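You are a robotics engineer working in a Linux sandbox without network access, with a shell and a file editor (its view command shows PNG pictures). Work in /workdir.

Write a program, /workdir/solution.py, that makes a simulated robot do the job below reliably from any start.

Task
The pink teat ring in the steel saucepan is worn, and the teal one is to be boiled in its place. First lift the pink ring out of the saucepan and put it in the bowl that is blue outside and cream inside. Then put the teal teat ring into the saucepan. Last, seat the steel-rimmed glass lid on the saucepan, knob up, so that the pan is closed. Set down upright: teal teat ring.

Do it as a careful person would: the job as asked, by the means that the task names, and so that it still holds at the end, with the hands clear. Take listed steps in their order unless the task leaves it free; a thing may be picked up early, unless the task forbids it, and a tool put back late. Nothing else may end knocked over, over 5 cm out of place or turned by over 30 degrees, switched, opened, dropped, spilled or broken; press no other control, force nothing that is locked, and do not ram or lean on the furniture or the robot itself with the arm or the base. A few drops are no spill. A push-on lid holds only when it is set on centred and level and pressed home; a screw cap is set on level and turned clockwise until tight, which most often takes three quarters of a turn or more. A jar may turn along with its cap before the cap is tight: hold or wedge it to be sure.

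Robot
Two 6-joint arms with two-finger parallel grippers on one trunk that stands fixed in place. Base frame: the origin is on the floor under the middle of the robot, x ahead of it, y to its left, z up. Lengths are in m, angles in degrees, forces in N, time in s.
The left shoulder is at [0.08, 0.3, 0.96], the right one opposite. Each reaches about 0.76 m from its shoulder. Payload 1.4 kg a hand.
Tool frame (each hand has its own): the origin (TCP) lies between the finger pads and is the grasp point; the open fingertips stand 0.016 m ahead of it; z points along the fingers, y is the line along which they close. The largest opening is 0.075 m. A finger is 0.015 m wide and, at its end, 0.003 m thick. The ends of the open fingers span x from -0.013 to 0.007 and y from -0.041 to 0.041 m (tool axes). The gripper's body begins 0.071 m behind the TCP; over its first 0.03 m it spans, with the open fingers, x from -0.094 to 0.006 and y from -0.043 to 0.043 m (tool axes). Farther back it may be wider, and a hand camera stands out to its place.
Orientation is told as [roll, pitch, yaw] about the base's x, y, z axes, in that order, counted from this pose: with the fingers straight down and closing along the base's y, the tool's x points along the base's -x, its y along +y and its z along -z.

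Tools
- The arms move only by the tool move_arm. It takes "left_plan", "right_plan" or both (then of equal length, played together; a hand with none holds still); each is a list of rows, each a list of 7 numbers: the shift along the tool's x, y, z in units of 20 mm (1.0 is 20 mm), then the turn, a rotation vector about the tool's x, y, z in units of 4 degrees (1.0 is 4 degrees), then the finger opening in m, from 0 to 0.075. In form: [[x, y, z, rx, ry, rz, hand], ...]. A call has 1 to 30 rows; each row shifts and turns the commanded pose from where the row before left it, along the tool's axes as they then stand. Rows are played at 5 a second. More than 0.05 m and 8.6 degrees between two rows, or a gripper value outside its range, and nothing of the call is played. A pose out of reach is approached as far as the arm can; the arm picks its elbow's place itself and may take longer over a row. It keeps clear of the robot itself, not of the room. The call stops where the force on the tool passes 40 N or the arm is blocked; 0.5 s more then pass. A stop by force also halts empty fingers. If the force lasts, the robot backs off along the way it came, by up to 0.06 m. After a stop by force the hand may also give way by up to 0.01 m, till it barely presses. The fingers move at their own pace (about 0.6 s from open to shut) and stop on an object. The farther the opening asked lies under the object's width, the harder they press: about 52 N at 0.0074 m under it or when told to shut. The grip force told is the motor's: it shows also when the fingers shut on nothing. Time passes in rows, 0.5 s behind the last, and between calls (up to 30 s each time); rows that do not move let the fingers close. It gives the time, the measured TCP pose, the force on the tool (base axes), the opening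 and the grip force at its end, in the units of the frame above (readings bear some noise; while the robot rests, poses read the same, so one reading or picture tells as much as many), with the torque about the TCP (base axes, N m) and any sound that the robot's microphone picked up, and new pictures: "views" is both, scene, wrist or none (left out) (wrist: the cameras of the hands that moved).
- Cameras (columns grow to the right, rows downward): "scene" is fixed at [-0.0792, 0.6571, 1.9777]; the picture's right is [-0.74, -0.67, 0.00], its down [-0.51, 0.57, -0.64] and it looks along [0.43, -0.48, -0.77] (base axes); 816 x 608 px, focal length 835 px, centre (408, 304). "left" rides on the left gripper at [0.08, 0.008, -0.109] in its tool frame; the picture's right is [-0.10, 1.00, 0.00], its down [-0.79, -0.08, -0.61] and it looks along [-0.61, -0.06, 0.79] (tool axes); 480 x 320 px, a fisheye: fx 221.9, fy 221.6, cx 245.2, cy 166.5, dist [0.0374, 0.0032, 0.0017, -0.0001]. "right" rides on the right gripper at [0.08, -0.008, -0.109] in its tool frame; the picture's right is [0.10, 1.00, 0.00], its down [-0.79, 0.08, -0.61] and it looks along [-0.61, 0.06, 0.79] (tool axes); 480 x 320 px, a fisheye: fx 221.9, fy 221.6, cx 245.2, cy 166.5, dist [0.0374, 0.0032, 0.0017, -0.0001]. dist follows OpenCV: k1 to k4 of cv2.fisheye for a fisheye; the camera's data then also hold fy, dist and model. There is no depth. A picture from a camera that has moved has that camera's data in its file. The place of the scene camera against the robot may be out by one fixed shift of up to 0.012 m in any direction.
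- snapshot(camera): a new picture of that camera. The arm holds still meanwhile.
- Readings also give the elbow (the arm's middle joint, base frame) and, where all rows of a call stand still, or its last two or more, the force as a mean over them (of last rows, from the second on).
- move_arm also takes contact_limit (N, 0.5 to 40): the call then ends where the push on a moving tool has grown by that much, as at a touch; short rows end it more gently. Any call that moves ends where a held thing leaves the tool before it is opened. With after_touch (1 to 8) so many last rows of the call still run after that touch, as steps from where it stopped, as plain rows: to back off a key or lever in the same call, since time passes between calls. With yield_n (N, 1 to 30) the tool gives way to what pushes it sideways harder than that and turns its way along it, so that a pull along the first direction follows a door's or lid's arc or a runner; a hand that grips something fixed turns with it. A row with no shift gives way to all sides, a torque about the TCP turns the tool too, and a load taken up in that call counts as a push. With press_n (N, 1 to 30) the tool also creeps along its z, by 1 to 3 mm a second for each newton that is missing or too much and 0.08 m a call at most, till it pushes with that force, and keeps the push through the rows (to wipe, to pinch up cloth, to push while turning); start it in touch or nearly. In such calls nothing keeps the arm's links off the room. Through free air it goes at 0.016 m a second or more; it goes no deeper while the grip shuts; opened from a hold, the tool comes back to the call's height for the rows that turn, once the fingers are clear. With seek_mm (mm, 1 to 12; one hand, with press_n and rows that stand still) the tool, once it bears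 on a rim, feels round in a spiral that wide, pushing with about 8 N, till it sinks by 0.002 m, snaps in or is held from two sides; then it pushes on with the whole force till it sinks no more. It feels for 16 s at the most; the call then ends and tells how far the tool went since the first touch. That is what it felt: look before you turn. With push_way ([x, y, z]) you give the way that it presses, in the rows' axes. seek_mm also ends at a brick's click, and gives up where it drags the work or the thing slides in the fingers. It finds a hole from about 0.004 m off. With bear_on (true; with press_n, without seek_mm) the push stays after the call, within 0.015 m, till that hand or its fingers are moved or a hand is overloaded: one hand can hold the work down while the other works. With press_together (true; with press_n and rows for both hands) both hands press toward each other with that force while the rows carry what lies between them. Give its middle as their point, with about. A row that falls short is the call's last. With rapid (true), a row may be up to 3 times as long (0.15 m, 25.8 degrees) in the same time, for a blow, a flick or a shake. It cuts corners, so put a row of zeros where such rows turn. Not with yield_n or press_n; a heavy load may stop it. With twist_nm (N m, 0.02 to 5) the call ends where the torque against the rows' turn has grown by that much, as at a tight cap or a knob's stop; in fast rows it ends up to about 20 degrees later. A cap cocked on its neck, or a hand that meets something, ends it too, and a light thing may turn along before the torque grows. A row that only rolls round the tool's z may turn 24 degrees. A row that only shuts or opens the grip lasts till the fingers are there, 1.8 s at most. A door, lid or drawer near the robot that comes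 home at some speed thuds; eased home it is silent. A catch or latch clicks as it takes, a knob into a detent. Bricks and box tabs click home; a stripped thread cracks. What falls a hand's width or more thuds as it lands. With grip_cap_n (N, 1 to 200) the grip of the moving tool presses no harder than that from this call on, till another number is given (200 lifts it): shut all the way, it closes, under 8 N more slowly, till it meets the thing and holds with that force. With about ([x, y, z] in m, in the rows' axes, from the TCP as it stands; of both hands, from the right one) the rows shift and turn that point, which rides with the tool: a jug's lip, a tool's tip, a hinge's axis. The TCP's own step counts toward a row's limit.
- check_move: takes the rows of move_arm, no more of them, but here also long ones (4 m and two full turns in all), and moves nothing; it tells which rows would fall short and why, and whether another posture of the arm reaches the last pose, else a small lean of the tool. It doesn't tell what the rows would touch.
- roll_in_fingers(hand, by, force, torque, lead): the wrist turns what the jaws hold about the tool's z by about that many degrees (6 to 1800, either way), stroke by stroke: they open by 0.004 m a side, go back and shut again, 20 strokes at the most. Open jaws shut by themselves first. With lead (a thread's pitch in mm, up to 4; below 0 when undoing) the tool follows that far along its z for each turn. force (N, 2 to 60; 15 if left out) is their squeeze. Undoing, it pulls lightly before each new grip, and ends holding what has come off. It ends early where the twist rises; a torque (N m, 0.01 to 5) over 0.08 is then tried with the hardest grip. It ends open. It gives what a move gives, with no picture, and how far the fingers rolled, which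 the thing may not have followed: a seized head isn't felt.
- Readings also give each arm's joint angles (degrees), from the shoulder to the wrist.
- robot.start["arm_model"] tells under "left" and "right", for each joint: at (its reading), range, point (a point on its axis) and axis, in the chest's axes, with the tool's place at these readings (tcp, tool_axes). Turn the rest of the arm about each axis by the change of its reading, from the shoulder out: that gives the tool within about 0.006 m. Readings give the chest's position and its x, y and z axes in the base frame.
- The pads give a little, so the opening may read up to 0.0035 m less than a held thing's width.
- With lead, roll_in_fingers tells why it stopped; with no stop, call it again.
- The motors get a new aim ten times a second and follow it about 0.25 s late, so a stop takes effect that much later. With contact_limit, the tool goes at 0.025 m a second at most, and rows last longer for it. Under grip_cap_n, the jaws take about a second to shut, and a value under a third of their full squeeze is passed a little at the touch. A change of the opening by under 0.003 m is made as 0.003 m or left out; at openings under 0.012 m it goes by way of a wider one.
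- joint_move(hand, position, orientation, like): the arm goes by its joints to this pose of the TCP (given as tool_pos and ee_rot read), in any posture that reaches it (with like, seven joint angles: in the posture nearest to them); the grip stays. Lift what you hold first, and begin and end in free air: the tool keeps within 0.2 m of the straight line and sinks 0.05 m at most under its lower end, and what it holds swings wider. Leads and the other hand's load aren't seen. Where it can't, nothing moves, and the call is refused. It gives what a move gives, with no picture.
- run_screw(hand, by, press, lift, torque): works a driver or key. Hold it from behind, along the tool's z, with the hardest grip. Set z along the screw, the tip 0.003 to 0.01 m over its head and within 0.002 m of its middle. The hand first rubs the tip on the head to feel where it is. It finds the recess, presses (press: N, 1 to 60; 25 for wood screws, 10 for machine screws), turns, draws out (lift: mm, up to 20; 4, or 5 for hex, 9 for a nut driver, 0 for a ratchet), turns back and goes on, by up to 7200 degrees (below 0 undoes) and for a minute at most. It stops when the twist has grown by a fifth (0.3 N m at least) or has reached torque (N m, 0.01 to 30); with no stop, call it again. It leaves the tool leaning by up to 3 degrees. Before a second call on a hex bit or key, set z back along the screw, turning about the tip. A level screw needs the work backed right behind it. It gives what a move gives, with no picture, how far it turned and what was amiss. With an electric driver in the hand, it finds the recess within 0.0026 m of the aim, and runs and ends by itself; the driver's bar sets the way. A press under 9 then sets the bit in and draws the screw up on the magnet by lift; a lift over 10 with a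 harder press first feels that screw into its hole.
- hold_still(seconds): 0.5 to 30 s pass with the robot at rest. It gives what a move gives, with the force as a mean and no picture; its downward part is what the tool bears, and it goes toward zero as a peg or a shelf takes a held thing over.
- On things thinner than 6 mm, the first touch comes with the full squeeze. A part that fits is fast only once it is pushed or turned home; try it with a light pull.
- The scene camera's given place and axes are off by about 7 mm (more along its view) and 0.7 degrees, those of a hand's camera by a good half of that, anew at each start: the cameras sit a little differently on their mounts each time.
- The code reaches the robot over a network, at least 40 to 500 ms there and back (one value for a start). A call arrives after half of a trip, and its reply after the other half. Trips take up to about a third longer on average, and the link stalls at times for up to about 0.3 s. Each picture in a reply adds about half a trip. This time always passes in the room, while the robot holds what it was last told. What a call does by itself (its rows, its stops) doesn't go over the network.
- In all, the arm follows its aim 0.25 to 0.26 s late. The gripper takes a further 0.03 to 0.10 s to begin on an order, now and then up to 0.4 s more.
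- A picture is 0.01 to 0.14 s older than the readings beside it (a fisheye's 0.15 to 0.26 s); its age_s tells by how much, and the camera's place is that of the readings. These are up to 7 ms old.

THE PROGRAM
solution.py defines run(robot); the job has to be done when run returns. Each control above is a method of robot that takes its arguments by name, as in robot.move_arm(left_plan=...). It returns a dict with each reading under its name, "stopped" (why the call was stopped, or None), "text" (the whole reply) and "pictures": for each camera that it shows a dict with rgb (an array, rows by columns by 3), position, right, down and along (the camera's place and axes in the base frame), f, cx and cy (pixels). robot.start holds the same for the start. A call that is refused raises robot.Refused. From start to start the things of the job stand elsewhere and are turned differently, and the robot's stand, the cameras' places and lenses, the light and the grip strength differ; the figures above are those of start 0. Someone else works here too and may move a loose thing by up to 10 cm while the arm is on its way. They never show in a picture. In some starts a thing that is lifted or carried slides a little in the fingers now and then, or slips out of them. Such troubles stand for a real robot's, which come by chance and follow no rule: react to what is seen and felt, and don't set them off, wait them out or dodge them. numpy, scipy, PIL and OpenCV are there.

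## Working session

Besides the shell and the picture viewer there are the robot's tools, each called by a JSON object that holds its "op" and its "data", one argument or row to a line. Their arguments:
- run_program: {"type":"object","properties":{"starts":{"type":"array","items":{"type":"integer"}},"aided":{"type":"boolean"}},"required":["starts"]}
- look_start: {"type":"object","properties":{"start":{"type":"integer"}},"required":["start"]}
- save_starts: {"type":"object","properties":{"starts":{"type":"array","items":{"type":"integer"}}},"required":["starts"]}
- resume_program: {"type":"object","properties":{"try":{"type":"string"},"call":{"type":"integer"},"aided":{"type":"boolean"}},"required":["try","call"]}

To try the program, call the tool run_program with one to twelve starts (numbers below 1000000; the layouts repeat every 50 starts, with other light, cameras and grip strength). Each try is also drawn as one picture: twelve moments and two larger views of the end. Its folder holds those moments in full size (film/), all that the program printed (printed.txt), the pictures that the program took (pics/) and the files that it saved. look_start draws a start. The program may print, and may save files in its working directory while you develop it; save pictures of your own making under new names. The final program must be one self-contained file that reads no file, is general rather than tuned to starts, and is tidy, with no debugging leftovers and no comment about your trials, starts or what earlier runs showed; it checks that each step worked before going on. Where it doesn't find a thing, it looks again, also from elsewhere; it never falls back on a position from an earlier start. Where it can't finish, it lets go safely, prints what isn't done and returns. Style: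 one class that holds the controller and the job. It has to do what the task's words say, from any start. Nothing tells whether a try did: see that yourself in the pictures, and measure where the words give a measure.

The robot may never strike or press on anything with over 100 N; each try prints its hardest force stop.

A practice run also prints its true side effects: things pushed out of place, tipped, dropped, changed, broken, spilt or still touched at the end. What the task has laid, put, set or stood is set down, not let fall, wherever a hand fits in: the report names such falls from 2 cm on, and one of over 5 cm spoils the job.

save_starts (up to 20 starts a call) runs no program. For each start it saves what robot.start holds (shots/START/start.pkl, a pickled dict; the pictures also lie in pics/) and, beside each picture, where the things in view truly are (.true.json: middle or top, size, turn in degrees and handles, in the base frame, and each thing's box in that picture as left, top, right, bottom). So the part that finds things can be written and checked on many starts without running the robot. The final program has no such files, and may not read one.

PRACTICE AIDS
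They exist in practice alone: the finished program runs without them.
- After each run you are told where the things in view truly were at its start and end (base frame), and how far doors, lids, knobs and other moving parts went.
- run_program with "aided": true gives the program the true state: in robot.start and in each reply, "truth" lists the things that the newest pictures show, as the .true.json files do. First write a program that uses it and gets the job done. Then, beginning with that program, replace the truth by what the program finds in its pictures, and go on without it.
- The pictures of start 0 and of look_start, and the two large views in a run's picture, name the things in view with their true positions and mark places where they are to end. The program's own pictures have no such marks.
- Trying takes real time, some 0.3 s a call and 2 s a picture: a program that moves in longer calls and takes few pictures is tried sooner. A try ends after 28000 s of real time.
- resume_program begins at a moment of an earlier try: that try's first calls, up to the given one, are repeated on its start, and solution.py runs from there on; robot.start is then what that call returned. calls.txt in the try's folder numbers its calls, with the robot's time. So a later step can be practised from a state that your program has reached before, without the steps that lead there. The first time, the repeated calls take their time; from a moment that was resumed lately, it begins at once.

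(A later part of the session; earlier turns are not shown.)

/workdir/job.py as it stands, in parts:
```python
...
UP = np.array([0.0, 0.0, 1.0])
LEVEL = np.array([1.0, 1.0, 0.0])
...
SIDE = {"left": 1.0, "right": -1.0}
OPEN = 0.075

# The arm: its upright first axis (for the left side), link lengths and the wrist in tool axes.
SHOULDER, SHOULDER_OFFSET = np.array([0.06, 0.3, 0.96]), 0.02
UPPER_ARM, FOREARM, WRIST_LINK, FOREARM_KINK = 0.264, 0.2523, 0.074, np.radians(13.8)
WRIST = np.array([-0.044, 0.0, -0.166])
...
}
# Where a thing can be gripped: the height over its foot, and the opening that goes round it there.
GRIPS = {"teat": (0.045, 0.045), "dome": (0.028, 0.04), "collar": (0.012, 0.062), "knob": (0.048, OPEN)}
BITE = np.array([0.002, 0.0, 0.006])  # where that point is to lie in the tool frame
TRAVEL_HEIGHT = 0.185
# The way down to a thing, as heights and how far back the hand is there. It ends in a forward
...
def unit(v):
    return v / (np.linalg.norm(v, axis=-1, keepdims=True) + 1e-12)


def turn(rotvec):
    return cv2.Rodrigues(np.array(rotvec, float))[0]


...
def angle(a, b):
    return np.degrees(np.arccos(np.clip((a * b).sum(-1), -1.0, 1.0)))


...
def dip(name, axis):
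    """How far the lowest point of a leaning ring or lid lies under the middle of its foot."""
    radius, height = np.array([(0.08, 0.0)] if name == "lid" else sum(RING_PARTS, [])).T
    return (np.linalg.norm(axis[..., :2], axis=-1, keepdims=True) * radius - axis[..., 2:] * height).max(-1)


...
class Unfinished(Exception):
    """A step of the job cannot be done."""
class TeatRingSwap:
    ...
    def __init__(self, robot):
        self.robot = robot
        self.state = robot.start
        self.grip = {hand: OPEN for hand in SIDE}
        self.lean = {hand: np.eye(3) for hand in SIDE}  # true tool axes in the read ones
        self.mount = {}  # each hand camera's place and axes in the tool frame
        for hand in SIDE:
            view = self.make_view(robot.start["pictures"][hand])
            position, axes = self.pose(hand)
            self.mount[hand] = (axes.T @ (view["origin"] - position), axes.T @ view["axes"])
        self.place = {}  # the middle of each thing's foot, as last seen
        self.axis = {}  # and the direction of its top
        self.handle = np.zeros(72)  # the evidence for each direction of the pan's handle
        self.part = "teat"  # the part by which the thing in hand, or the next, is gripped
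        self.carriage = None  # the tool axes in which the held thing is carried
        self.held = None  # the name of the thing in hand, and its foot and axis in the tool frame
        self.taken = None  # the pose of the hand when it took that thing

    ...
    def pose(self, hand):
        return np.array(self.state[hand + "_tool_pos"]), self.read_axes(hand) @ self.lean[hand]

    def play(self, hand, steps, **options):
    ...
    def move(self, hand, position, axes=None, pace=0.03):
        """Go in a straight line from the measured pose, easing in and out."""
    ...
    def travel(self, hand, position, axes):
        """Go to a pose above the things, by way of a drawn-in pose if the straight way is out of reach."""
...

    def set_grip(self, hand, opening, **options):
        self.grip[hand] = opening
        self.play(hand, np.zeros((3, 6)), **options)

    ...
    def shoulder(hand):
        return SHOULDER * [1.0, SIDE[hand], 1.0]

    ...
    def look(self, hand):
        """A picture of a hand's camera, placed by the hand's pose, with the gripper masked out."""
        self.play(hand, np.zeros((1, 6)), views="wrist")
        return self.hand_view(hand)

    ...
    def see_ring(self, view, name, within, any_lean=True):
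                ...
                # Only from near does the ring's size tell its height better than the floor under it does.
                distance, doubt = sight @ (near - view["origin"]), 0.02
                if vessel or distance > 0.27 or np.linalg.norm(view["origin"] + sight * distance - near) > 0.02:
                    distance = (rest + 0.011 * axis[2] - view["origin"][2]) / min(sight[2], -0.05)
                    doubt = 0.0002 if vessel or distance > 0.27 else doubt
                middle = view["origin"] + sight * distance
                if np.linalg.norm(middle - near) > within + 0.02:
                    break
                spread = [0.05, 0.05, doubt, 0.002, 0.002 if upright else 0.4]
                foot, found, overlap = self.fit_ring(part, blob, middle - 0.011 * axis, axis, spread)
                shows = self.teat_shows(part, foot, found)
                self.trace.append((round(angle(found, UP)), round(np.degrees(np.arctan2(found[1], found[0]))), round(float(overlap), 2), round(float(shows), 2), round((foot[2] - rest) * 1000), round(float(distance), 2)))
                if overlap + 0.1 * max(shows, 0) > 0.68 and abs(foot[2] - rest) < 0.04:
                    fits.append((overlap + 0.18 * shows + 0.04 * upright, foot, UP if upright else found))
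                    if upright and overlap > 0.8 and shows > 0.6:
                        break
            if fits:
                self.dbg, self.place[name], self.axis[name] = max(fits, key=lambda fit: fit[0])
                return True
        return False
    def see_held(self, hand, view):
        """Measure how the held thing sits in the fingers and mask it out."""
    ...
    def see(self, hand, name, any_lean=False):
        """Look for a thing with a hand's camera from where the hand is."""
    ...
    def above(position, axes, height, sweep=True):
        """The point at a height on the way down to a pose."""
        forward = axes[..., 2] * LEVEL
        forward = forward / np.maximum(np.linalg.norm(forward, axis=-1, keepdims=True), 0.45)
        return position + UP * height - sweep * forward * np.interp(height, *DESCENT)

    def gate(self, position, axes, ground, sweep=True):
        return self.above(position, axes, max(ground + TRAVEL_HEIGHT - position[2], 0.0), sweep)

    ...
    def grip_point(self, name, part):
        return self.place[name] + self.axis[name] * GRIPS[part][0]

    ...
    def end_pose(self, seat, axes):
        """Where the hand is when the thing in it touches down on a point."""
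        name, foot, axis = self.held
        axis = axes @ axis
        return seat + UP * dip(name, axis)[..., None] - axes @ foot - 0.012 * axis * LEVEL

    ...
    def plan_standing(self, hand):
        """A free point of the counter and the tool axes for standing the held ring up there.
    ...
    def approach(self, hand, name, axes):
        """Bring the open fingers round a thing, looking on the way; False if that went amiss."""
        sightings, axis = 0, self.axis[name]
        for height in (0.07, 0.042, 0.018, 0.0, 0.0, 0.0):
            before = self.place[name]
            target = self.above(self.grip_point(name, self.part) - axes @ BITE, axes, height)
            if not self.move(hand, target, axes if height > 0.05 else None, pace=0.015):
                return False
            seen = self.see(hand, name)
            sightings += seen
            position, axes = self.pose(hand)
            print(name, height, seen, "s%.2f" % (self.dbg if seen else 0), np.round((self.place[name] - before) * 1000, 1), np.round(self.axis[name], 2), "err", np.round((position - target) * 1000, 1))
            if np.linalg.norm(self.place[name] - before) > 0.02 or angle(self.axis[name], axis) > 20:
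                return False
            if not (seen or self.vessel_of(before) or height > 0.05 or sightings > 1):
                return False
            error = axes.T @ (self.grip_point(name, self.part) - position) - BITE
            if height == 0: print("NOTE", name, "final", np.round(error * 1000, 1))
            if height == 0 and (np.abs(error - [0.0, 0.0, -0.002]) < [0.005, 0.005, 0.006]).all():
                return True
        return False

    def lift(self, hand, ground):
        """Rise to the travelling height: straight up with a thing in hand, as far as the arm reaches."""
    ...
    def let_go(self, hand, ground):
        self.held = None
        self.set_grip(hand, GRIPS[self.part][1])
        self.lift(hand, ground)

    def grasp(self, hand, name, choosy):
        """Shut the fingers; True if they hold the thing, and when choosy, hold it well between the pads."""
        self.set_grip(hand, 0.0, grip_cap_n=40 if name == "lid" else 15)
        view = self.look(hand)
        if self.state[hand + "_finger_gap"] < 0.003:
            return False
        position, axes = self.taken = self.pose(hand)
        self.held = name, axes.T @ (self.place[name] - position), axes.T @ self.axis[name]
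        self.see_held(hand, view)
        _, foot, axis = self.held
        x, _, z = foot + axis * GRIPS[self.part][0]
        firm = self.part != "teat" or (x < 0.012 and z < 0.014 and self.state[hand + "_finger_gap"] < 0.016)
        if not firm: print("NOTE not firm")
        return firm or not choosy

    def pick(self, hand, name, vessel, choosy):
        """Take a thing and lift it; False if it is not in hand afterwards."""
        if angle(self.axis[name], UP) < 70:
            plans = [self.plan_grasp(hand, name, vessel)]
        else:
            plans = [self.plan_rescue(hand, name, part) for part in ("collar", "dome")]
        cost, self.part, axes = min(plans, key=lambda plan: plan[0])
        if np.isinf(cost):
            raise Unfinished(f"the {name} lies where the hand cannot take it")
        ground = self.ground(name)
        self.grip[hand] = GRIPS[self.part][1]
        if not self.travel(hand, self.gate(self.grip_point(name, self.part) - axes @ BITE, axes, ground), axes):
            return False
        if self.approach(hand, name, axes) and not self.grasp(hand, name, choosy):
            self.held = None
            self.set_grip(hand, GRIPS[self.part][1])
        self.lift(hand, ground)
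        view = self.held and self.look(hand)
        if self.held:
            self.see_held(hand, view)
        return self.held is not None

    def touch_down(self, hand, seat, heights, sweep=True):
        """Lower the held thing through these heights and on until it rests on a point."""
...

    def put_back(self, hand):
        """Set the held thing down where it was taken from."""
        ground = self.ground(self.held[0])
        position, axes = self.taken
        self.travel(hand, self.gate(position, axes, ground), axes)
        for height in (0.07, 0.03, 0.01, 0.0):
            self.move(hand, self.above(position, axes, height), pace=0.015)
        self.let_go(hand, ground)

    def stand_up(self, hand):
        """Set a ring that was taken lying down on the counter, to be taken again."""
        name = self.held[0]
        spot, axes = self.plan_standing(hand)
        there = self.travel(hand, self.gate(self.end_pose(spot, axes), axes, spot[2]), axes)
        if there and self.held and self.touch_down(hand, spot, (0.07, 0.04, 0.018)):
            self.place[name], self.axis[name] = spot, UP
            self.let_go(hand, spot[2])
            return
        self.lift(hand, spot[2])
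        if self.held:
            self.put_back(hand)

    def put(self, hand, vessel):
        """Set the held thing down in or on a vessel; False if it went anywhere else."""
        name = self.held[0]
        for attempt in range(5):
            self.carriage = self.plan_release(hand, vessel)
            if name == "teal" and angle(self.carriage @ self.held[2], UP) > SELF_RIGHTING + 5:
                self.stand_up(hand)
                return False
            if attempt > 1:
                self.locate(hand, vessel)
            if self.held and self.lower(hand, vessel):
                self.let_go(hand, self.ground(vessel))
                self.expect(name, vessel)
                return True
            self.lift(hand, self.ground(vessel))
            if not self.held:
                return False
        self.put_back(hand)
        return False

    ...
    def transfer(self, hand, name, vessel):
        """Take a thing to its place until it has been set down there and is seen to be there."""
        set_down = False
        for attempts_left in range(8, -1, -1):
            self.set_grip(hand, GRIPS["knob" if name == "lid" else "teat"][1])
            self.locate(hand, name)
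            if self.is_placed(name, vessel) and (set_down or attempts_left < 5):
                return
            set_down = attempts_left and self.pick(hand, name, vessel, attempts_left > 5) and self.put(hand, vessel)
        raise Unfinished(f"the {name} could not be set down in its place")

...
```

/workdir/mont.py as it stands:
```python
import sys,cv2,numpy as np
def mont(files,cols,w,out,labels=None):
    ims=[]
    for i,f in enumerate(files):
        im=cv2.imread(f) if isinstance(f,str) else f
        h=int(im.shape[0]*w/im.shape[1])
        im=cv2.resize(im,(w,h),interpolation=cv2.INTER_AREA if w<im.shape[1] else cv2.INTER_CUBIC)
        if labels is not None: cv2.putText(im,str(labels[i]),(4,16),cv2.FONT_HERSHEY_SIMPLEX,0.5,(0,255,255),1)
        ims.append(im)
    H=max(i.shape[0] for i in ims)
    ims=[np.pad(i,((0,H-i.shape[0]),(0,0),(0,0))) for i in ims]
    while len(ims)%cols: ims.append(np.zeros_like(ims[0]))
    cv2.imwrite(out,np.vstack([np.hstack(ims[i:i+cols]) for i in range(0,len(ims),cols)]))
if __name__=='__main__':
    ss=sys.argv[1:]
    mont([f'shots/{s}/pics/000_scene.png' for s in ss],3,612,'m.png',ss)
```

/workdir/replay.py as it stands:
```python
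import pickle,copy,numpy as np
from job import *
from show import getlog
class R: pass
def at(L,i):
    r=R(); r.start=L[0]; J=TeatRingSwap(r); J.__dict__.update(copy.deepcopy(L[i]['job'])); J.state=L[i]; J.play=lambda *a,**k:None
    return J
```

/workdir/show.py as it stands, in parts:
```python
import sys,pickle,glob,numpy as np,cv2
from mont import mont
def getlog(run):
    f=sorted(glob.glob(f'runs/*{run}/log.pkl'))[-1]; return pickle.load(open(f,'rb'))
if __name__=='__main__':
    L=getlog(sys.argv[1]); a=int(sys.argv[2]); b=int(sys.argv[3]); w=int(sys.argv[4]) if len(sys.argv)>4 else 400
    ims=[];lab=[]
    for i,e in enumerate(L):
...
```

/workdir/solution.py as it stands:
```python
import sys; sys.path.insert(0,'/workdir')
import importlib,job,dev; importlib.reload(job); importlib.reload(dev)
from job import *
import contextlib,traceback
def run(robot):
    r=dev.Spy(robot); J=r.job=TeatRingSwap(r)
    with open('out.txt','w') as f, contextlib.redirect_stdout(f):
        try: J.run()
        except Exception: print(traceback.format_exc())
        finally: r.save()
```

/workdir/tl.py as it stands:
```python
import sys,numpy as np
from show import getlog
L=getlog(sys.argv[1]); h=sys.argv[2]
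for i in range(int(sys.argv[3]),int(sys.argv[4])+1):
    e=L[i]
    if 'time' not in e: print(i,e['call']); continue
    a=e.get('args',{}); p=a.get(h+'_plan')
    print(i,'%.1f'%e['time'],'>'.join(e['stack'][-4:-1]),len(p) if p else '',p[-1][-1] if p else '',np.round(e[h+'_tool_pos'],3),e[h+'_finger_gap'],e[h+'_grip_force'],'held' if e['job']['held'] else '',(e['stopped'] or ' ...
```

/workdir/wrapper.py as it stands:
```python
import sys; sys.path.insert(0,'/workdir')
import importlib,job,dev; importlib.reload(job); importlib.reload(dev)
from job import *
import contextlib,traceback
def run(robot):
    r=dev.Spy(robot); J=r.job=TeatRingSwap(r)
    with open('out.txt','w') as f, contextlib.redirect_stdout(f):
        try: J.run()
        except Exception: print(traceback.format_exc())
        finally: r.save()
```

```bash
cd /workdir && python - <<'E'
from show import *
for run,h,a,b in (('019_start326','right',8,32),('019_start328','left',60,84)):
    L=getlog(run)
    for i in range(a,b):
        e=L[i]
        if 'time' in e: print(i,'%.1f'%e['time'],'>'.join(e['stack'][-3:-1]),h+'_plan' in e['args'],np.round(np.array(e[h+'_tool_pos'])*1000,1),e[h+'_force'],e[h+'_finger_gap'],np.array(e[h+'_joint angles'])[[0,1,3,4]])
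E
```

```text
8 13.3 travel>move False [ 261.4 -330.4 1054.5] [1.2, -0.2, 0.9] 0.0749 [ -8.8 -25.9 108.1  72.2]
9 15.7 prepare>move True [ 396.3 -250.7 1146.1] [-2.5, -0.8, -2.8] 0.0749 [  8.4 -19.5  98.9  43.3]
10 16.6 fit_mount>look True [ 396.3 -250.7 1146.2] [-1.8, -0.2, -2.8] 0.0749 [  8.4 -19.5  98.9  43.3]
11 19.2 travel>move True [ 267.4 -329.6 1053.5] [4.3, 1.7, 3.9] 0.0749 [ -8.  -25.2 108.1  71. ]
12 21.4 travel>move True [ 462.4 -312.7 1020.6] [-5.7, -0.9, -3.5] 0.0749 [-1.8 17.  76.3 62.7]
13 22.3 see>look True [ 462.9 -312.7 1020.9] [-4.2, -0.7, -3.7] 0.0749 [-1.8 17.2 76.  62.9]
14 23.6 see>look True [ 462.9 -312.6 1021. ] [-5.1, -0.5, -2.3] 0.0749 [-1.8 17.2 76.  62.9]
15 26.6 travel>move True [ 482.4  -27.2 1025.8] [-0.2, 0.1, -0.4] 0.0749 [32.7 39.  43.7 67.5]
16 27.6 see>look True [ 482.4  -27.2 1025.7] [-4.0, -3.6, -2.6] 0.0749 [32.7 39.  43.7 67.5]
17 28.8 see>look True [ 482.4  -27.2 1025.7] [-3.6, -2.4, -2.0] 0.0749 [32.7 39.  43.7 67.5]
18 30.5 transfer>set_grip True [ 482.3  -26.9 1025.7] [-0.2, 0.3, 0.7] 0.0449 [32.7 39.  43.6 67.5]
19 31.5 see>look True [ 482.3  -26.9 1025.7] [0.1, -0.3, 0.4] 0.0449 [32.7 39.  43.6 67.5]
20 33.2 travel>move True [ 455.2  -42.9 1034.7] [4.1, 2.0, 1.6] 0.0449 [32.8 35.  47.  72. ]
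21 34.7 approach>move True [460.7 -38.4 983.6] [1.3, 0.2, 1.8] 0.0449 [32.8 32.5 63.1 58.1]
22 35.7 see>look True [460.6 -38.4 983.6] [4.3, 2.3, 2.5] 0.0449 [32.8 32.4 63.2 58.1]
23 37.3 approach>move True [474.7 -29.2 962.3] [0.7, -0.2, 1.7] 0.0449 [32.8 35.5 63.4 53.9]
24 38.3 see>look True [474.7 -29.2 962.3] [-0.8, 0.0, 1.4] 0.0449 [32.9 35.5 63.4 53.9]
25 39.9 approach>move True [487.2 -20.5 930.6] [-0.9, -2.0, 0.4] 0.0449 [32.9 39.7 63.6 49.7]
26 40.9 see>look True [487.3 -20.6 930.7] [-4.7, -1.9, -0.2] 0.0449 [32.9 39.7 63.6 49.7]
27 42.3 approach>move True [497.8 -14.7 910. ] [-4.6, -3.3, -1.6] 0.0449 [32.8 43.7 61.5 48.2]
28 43.2 see>look True [497.8 -14.7 910.1] [-5.6, -2.4, -1.0] 0.0449 [32.8 43.7 61.5 48.2]
29 47.6 grasp>set_grip True [502.6 -10.6 913.9] [-1.2, -0.1, 0.3] 0.0089 [32.8 44.1 60.3 47.9]
30 48.6 grasp>look True [502.6 -10.6 913.9] [-1.8, -1.3, 0.1] 0.0089 [32.8 44.1 60.3 47.9]
31 51.5 lift>move True [ 469.1  -33.7 1041. ] [-6.6, -4.0, -4.0] 0.0089 [32.6 40.7 36.1 75.9]
60 92.9 approach>move True [697.  249.6 933.2] [-8.4, 0.4, -0.2] 0.045 [ 4.  49.6 58.5 18.6]
61 93.8 see>look True [697.  249.6 933.2] [-7.0, 1.0, -0.2] 0.045 [ 4.  49.6 58.5 18.6]
62 95.2 approach>move True [725.7 245.6 918.6] [0.0, 0.6, 0.0] 0.045 [ 4.2 58.8 45.5 21.2]
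63 96.1 see>look True [725.7 246.4 918.4] [-6.3, 1.1, -0.6] 0.045 [ 4.1 58.9 45.5 21.2]
64 97.4 approach>move True [728.7 244.3 894.2] [-15.9, 2.3, -0.2] 0.045 [ 4.3 61.6 45.1 19.8]
65 98.3 see>look True [728.8 244.5 894.5] [-9.3, 1.1, 0.0] 0.045 [ 4.3 61.6 45.1 19.8]
66 101.9 grasp>set_grip True [732.5 244.3 896.5] [2.8, 0.0, 1.2] 0.0108 [ 4.3 61.8 44.9 18.7]
67 102.8 grasp>look True [732.5 244.3 896.5] [3.4, 0.4, 1.4] 0.0108 [ 4.3 61.8 44.9 18.7]
68 105.6 lift>move True [ 690.2  247.6 1015.3] [0.5, -0.3, -3.1] 0.0108 [ 4.3 51.3 36.2 40. ]
69 106.5 pick>look True [ 690.2  247.6 1015.5] [0.1, 0.0, -2.3] 0.0108 [ 4.3 51.2 36.2 39.9]
70 110.8 lower>move True [ 450.9   62.5 1044.4] [0.1, 1.3, -2.8] 0.0107 [30.8 11.1 86.1 38.6]
71 111.7 see>look True [ 450.9   62.5 1044.4] [2.0, -1.3, -0.9] 0.0107 [30.8 11.1 86.1 38.6]
72 113.3 lower>move True [458.4  56.5 987.2] [0.4, -1.4, 2.3] 0.0107 [30.4 13.1 96.8 25.8]
73 114.2 see>look True [458.4  56.6 987.1] [-1.0, -0.2, 1.7] 0.0107 [30.4 13.2 96.8 25.8]
74 115.6 lower>move True [475.9  49.1 944.5] [-4.5, 1.7, -1.1] 0.0107 [29.7 19.9 97.1 20.3]
75 116.5 see>look True [475.9  49.2 944.5] [-3.8, 1.2, -0.9] 0.0107 [29.7 19.8 97.1 20.3]
76 118.2 touch_down>move True [494.   39.7 928.6] [-7.9, 3.5, -0.6] 0.0107 [29.6 25.  93.7 18.5]
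77 119.5 touch_down>move True [506.4  32.5 906.6] [-4.3, 2.5, 0.3] 0.0107 [29.6 29.4 92.3 15.5]
78 121.0 let_go>set_grip True [507.8  31.5 907.8] [-4.1, 1.8, 0.1] 0.0447 [29.7 29.4 92.3 15.1]
79 123.6 lift>move True [ 457.3   61.8 1023.8] [0.6, -0.7, -2.2] 0.0447 [29.4 13.4 87.4 36.6]
80 124.9 transfer>set_grip True [ 457.3   61.8 1023.9] [0.6, 0.2, -1.8] 0.0447 [29.4 13.4 87.4 36.6]
81 126.4 travel>move True [ 466.6   50.6 1045.1] [-0.6, 1.1, -1.6] 0.0447 [30.3 37.4 40.6 75.1]
82 127.3 see>look True [ 466.7   50.6 1045.1] [-3.9, 3.5, -1.9] 0.0447 [30.3 37.4 40.6 75.1]
83 129.6 see>look True [ 466.7   50.4 1045.1] [-4.4, 2.5, -2.4] 0.0447 [30.3 37.4 40.6 75.1]
```

```bash
cd /workdir && python tl.py 018_start322 right 84 102 | cut -c1-150; python - <<'E'
from show import *
L=getlog('018_start322')
p=None
for i,e in enumerate(L[:110]):
    if i>28:
        for t in e.get('truth') or []:
            if t['name']=='teat ring' and t['centre'][1]<0.05:
                s=(tuple(np.round(t['centre'],3).tolist()),t['tilt'])
                if s!=p: print(i,s)
                p=s
        if e.get('text') and ('thud' in e['text'] or 'sound' in e['text']): print(i,[l for l in e['text'].split('\n') if 'thud' in l or 'sound' in l])
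print([t for t in L[0]['truth'] if 'bowl' in t['name']])
E
tail -5 runs/018_start322/calls.txt; cat runs/018_start322/printed.txt; grep -n "pink" runs/018_start322/out.txt | tail -14 | cut -c1-150
```

```text
84 164.9 pick>approach>move 2 0.04 [ 0.343 -0.169  0.869] 0.0398 5.9   
85 166.3 transfer>pick>set_grip 3 0.0 [ 0.343 -0.169  0.869] 0.0396 15.6   
86 169.4 pick>lift>move 12 0.0 [ 0.286 -0.201  1.018] 0.0396 15.2 held  
87 170.4 transfer>pick>look 1 0.0 [ 0.286 -0.201  1.018] 0.0396 15.6 held  
88 173.1 go_and_face>travel>move 7 0.0 [ 0.415 -0.224  1.034] 0.0396 15.3 held  
89 174.0 confirm>see>look 1 0.0 [ 0.415 -0.225  1.034] 0.0396 15.3 held  
90 175.1 confirm>see>look 1 0.0 [ 0.415 -0.225  1.034] 0.0396 15.6 held  
91 176.7 put>lower>move 2 0.0 [ 0.398 -0.239  1.016] 0.0396 15.8 held  
92 177.7 lower>see>look 1 0.0 [ 0.398 -0.239  1.016] 0.0396 15.4 held  
93 179.2 put>lower>move 3 0.0 [ 0.398 -0.239  0.958] 0.0396 15.3 held  
94 180.2 lower>see>look 1 0.0 [ 0.398 -0.24   0.958] 0.0396 15.3 held  
95 181.7 put>lower>move 2 0.0 [ 0.409 -0.237  0.937] 0.0396 15.1 held  
96 182.7 lower>see>look 1 0.0 [ 0.409 -0.237  0.937] 0.0396 15.6 held  
97 184.3 lower>touch_down>move 3 0.0 [ 0.422 -0.234  0.916] 0.0396 15.1 held  
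98 185.7 lower>touch_down>move 3 0.0 [ 0.423 -0.234  0.891] 0.0396 15.5 held  
99 187.0 put>let_go>set_grip 3 0.04 [ 0.423 -0.234  0.891] 0.0396 15.7   
100 189.8 let_go>lift>move 10 0.04 [ 0.396 -0.239  1.022] 0.0396 15.1   
101 191.3 clear_pan>transfer>set_grip 3 0.045 [ 0.396 -0.239  1.024] 0.0456 0.1   
102 192.7 go_and_face>travel>move 3 0.045 [ 0.387 -0.232  1.036] 0.0456 0.0   
29 ((0.451, -0.007, 0.995), 1)
31 ((0.377, -0.205, 0.944), 0)
67 ((0.377, -0.203, 0.944), 4)
68 ((0.376, -0.203, 0.944), 0)
69 ((0.341, -0.166, 0.865), 117)
84 ((0.346, -0.164, 0.866), 114)
86 ((0.289, -0.194, 1.014), 112)
88 ((0.416, -0.221, 1.025), 92)
91 ((0.399, -0.236, 1.006), 90)
93 ((0.399, -0.238, 0.948), 93)
95 ((0.41, -0.235, 0.927), 90)
97 ((0.423, -0.233, 0.906), 90)
98 ((0.424, -0.232, 0.881), 90)
99 ((0.424, -0.232, 0.881), 91)
100 ((0.397, -0.237, 1.011), 89)
101 ((0.437, -0.216, 0.873), 117)
[{'name': 'cereal bowl', 'centre': [0.441, -0.229, 0.884], 'size': [0.15, 0.148, 0.068], 'yaw': 51.0, 'tilt': 0, 'foot_top_z': [0.85, 0.918]}]
165 296.0 s move_arm
166 297.4 s move_arm
167 298.7 s move_arm
168 299.7 s move_arm
169 303.2 s move_arm
40:locate pink 0.0 True s1.08 [4.3 0.6 0.8] [-0.69 -0.57 -0.45]
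41:locate pink 0.0 True s1.08 [ 0. -0. -0.] [-0.69 -0.57 -0.45]
42:check pink [-78.8  76.4  18.5] 116.9
43:pink rescue plan collar [24.] [68.] left 25.0 cost 16.2 reach 0.2432 room 0.0128
44:pink rescue plan dome [6.] [84.] left 41.0 cost 14.6 reach 0.1890 room 0.0188
45:pink 0.07 True s1.11 [ 0.9  0.6 -0.9] [-0.71 -0.54 -0.45] err [0.8 1.1 1.7]
46:pink 0.042 True s1.11 [-0.3 -0.7  0.8] [-0.7  -0.55 -0.45] err [-1.1 -0.6 -0.1]
47:pink 0.018 False s0.00 [0. 0. 0.] [-0.7  -0.55 -0.45] err [ 0.4  0.6 -0.6]
48:NOTE pink final [4.  2.  2.7]
50:pink release 0.0 12.0 0.0 cost 47.3 reach 0.0659 room 0.0207 off 90.3
55:pink release 0.0 10.0 0.0 cost 47.3 reach 0.0613 room 0.0219 off 87.8
64:locate pink 0.0 True s1.06 [20.3 15.7 22.5] [-0.89 -0.01 -0.45]
65:locate pink 0.0 True s1.05 [ 0.  -0.5 -0. ] [-0.89 -0.01 -0.45]
66:check pink [21.5 14.7 26.6] 117.0
```

```bash
cd /workdir && python - <<'E'
s=open('job.py').read()
def rep(a,b,n=1):
    global s
    assert s.count(a)==n,(s.count(a),a); s=s.replace(a,b)
rep('''# Where a thing can be gripped: the height over its foot, and the opening that goes round it there.
GRIPS = {"teat": (0.045, 0.045), "dome": (0.028, 0.04), "collar": (0.012, 0.062), "knob": (0.048, OPEN)}
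BITE = np.array([0.002, 0.0, 0.006])  # where that point is to lie in the tool frame
''','''# Where a thing can be gripped: the height over its foot, the opening that goes round it there,
# and the least and greatest gap of fingers that have shut on that very part.
GRIPS = {
    "teat": (0.049, 0.045, 0.007, 0.0116),
    "dome": (0.028, 0.04, 0.017, 0.028),
    "collar": (0.012, 0.062, 0.036, 0.049),
    "knob": (0.048, OPEN, 0.036, 0.044),
}
BITE = np.array([0.0, 0.0, 0.007])  # where the gripped point is to lie in the tool frame
''')
rep('''    def set_grip(self, hand, opening, **options):
''','''    def nudge(self, hand, shift):
        """Make a small shift from the wrist and never backward: the long links would jump in their play."""
        position, axes = self.pose(hand)
        lever = axes @ (UP * WRIST_LINK - WRIST)
        hinge = unit(np.cross(UP, position - lever - self.shoulder(hand)))
        sweep = np.cross(hinge, lever)
        pitch = shift @ sweep / (sweep @ sweep)
        advance = shift @ unit(lever)
        shift = pitch * sweep + hinge * (shift @ hinge) + unit(lever) * advance * (advance > 0.002)
        return self.move(hand, position + shift, turn(hinge * pitch) @ axes)

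    def set_grip(self, hand, opening, **options):
''')
rep('''        for height in (0.07, 0.042, 0.018, 0.0, 0.0, 0.0):
            before = self.place[name]
            target = self.above(self.grip_point(name, self.part) - axes @ BITE, axes, height)
            if not self.move(hand, target, axes if height > 0.05 else None, pace=0.015):
                return False
''','''        for height in (0.07, 0.042, 0.018, 0.002, 0.0, 0.0, 0.0, 0.0):
            before = self.place[name]
            target = self.above(self.grip_point(name, self.part) - axes @ BITE, axes, height)
            if height:
                there = self.move(hand, target, axes if height > 0.05 else None, pace=0.015)
            else:
                there = self.nudge(hand, target - self.pose(hand)[0])
            if not there:
                return False
''')
rep('''            error = axes.T @ (self.grip_point(name, self.part) - position) - BITE
            if height == 0: print("NOTE", name, "final", np.round(error * 1000, 1))
            if height == 0 and (np.abs(error - [0.0, 0.0, -0.002]) < [0.005, 0.005, 0.006]).all():
                return True
        return False
''','''            error = axes.T @ (self.grip_point(name, self.part) - position) - BITE
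            if height < 0.01: print("NOTE", name, "final", np.round(error * 1000, 1))
            if np.abs(error[:2]).max() < 0.003 and error[2] < 0.0035:
                break
        return np.abs(error).max() < 0.005
''')
rep('''        self.set_grip(hand, GRIPS[self.part][1])
        self.lift(hand, ground)

    def grasp(self, hand, name, choosy):
        """Shut the fingers; True if they hold the thing, and when choosy, hold it well between the pads."""
        self.set_grip(hand, 0.0, grip_cap_n=40 if name == "lid" else 15)
        view = self.look(hand)
        if self.state[hand + "_finger_gap"] < 0.003:
            return False
        position, axes = self.taken = self.pose(hand)
        self.held = name, axes.T @ (self.place[name] - position), axes.T @ self.axis[name]
        self.see_held(hand, view)
        _, foot, axis = self.held
        x, _, z = foot + axis * GRIPS[self.part][0]
        firm = self.part != "teat" or (x < 0.012 and z < 0.014 and self.state[hand + "_finger_gap"] < 0.016)
        if not firm: print("NOTE not firm")
        return firm or not choosy
''','''        self.set_grip(hand, np.clip(self.state[hand + "_finger_gap"] + 0.015, GRIPS[self.part][1], OPEN))
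        self.lift(hand, ground)

    def grasp(self, hand, name):
        """Shut the fingers on a thing."""
        self.set_grip(hand, 0.0, grip_cap_n=40 if name == "lid" else 15)
        position, axes = self.pose(hand)
        foot, axis = self.place[name], self.axis[name]
        self.held = name, axes.T @ (foot - position), axes.T @ axis
        self.taken = foot - UP * dip(name, axis) + 0.012 * axis * LEVEL, axes

    def holds_well(self, hand):
        """Look whether the thing in hand lies between the pads by the part that was meant."""
        view = self.look(hand)
        if not self.held:
            return False
        self.see_held(hand, view)
        _, foot, axis = self.held
        height, _, least, greatest = GRIPS[self.part]
        x, _, z = foot + axis * height
        firm = least < self.state[hand + "_finger_gap"] < greatest and -0.011 < x < 0.009 and z < 0.0145
        if not firm: print("NOTE not firm", round(x, 4), round(z, 4), self.state[hand + "_finger_gap"])
        return firm
''')
rep('''        if self.approach(hand, name, axes) and not self.grasp(hand, name, choosy):
            self.held = None
            self.set_grip(hand, GRIPS[self.part][1])
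        self.lift(hand, ground)
        view = self.held and self.look(hand)
        if self.held:
            self.see_held(hand, view)
        return self.held is not None
''','''        if not self.approach(hand, name, axes):
            self.lift(hand, ground)
            return False
        self.grasp(hand, name)
        if not self.holds_well(hand) and (choosy or not self.held):
            self.let_go(hand, ground)
            return False
        self.lift(hand, ground)
        if not self.holds_well(hand) and choosy and self.held:
            self.set_down(hand, *self.taken)
        return self.held is not None
''')
a=s.index('    def put_back(self, hand):'); b=s.index('    def put(self, hand, vessel):')
s=s[:a]+'''    def set_down(self, hand, seat, axes):
        """Set the held thing down on a point short of its place, to be taken again."""
        name, _, axis = self.held
        self.place[name], self.axis[name] = seat + UP * dip(name, axes @ axis), axes @ axis
        ground = self.ground(name)
        self.travel(hand, self.gate(self.end_pose(seat, axes), axes, ground), axes)
        if self.held:
            self.touch_down(hand, seat, (0.07, 0.04, 0.018))
        self.let_go(hand, ground)

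'''+s[b:]
rep("                self.stand_up(hand)\n","                self.set_down(hand, *self.plan_standing(hand))\n")
rep("        self.put_back(hand)\n        return False","        self.set_down(hand, *self.taken)\n        return False")
rep("                self.put_back(hand)\n","                self.set_down(hand, *self.taken)\n")
rep("self.taken = None  # the pose of the hand when it took that thing","self.taken = None  # the point that it was taken from, and the tool axes then")
rep("for attempts_left in range(8, -1, -1):","for attempts_left in range(11, -1, -1):")
rep("attempts_left > 5)","attempts_left > 6)")
open('job.py','w').write(s)
E
grep -n "GRIPS\[" job.py | cut -c1-160 | head -30
```

```text
640:            print("  held", np.round((foot + axis * GRIPS[self.part][0] - position) @ axes * 1000, 1), np.round(axis @ axes * 57, 1), "s%.2f" % score, self.
786:        room[able] = self.clearance(hand, path[able], axes[able], GRIPS[part][1], ground, name)
792:        return self.place[name] + self.axis[name] * GRIPS[part][0]
799:        goal = self.place[vessel] + UP * (self.rest_height(name, vessel) + GRIPS[part][0])
941:        self.set_grip(hand, np.clip(self.state[hand + "_finger_gap"] + 0.015, GRIPS[self.part][1], OPEN))
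959:        height, _, least, greatest = GRIPS[self.part]
975:        self.grip[hand] = GRIPS[self.part][1]
1069:            self.set_grip(hand, GRIPS["knob" if name == "lid" else "teat"][1])
```

```bash
cd /workdir && python - <<'E'
s=open('job.py').read()
def rep(a,b,n=1):
    global s
    assert s.count(a)==n,(s.count(a),a); s=s.replace(a,b)
rep('''                spread = [0.05, 0.05, doubt, 0.002, 0.002 if upright else 0.4]
''','''                spread = [0.05, 0.05, doubt, 0.002, 0.002 if upright else 0.4]
                if vessel == "bowl" and not upright:
                    spread[2:4] = BW
''')
rep("OPEN = 0.075\n","OPEN = 0.075\nBW = [0.002, 0.1]\n")
open('job.py','w').write(s)
E
cat > t_b.py <<'E'
import job,sys
from replay import *
np.set_printoptions(precision=3,suppress=True)
for bw in ([0.0002,0.002],[0.001,0.05],[0.005,0.3]):
  job.BW=bw; print(bw)
  for run,idx in (('019_start320',[44,48,50,52,54,64,68,70,72,74,90]),('018_start322',[103])):
    L=getlog(run); last=None
    for i in idx:
        J=at(L,i); anyl='confirm' in L[i]['stack']
        if not anyl and last: J.place['pink'],J.axis['pink']=last
        ok=J.see('right','pink',anyl); last=J.place['pink'],J.axis['pink']
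        T={t['name']:t for t in L[i]['truth'] if t['centre'][1]<-0.1}
        tr=np.array(T['teat ring']['centre'])-T['cereal bowl']['centre']+[0,0,0.034]
        print('  ',i,ok,'%.2f'%J.dbg,np.round((J.place['pink']+J.axis['pink']*.026-J.place['bowl']-tr)*1000),'tilt %d true %d'%(angle(J.axis['pink'],UP),T['teat ring']['tilt']))
E
python t_b.py
```

```text
[0.0002, 0.002]
   44 True 0.89 [  7.   1. -11.] tilt 99 true 72
   48 True 0.94 [  6.  -2. -11.] tilt 99 true 72
   50 True 0.93 [  5.  -1. -11.] tilt 99 true 72
   52 True 0.77 [  2.  -1. -11.] tilt 99 true 72
   54 True 0.71 [  3.  -3. -11.] tilt 99 true 72
   64 True 1.02 [ 0.  0. -2.] tilt 100 true 96
   68 True 0.92 [-0. -0. -2.] tilt 100 true 96
   70 True 0.93 [-1.  0. -2.] tilt 100 true 96
   72 True 0.92 [-1.  1. -2.] tilt 100 true 96
   74 True 0.94 [-1.  1. -2.] tilt 100 true 96
   90 True 0.92 [-2. -1. -0.] tilt 116 true 115
   103 True 1.06 [ 0.  1. -0.] tilt 117 true 117
[0.001, 0.05]
   44 True 0.98 [ 5.  1. -9.] tilt 93 true 72
   48 True 0.98 [ 6. -2. -9.] tilt 80 true 72
   50 True 1.04 [ 1.  0. -3.] tilt 74 true 72
   52 True 1.07 [-1.  0. -1.] tilt 68 true 72
   54 True 0.97 [-2.  0. -1.] tilt 67 true 72
   64 True 1.04 [ 1.  0. -2.] tilt 96 true 96
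   68 True 0.93 [-0. -0. -2.] tilt 96 true 96
   70 True 0.94 [-1.  1. -1.] tilt 96 true 96
   72 True 0.93 [-1.  1. -2.] tilt 97 true 96
   74 True 0.94 [-1.  1. -2.] tilt 97 true 96
   90 True 0.92 [-1. -1. -1.] tilt 118 true 115
   103 True 1.08 [ 2.  1. -2.] tilt 121 true 117
[0.005, 0.3]
   44 True 1.05 [ 4.  1. -7.] tilt 73 true 72
   48 True 1.00 [  9.  -3. -12.] tilt 77 true 72
   50 True 1.04 [ 1. -0. -3.] tilt 73 true 72
   52 True 1.07 [-1.  0. -2.] tilt 68 true 72
   54 True 0.97 [ 0. -1. -3.] tilt 68 true 72
   64 True 1.06 [ 4.  1. -6.] tilt 97 true 96
   68 True 0.93 [ 1. -0. -2.] tilt 97 true 96
   70 True 0.94 [-0.  0. -2.] tilt 96 true 96
   72 True 0.93 [ 0.  0. -3.] tilt 98 true 96
   74 True 0.94 [-1.  0. -2.] tilt 98 true 96
   90 True 0.97 [-30.  -5.  27.] tilt 31 true 115
   103 True 1.10 [ 6.  2. -6.] tilt 121 true 117
```

```bash
cd /workdir && python - <<'E'
s=open('job.py').read()
def rep(a,b,n=1):
    global s
    assert s.count(a)==n,(s.count(a),a); s=s.replace(a,b)
rep('''                if vessel == "bowl" and not upright:
                    spread[2:4] = BW
''','''                if vessel and not upright:  # it may lean on the wall
                    spread[2:4] = 0.001, 0.05
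''')
rep("BW = [0.002, 0.1]\n","")
rep('''        if np.isinf(cost):
            raise Unfinished(f"the {name} lies where the hand cannot take it")
''','''        if np.isinf(cost):
            return False
''')
open('job.py','w').write(s)
E
cat drops.json; cmp solution.py wrapper.py
```

```text
{}
```

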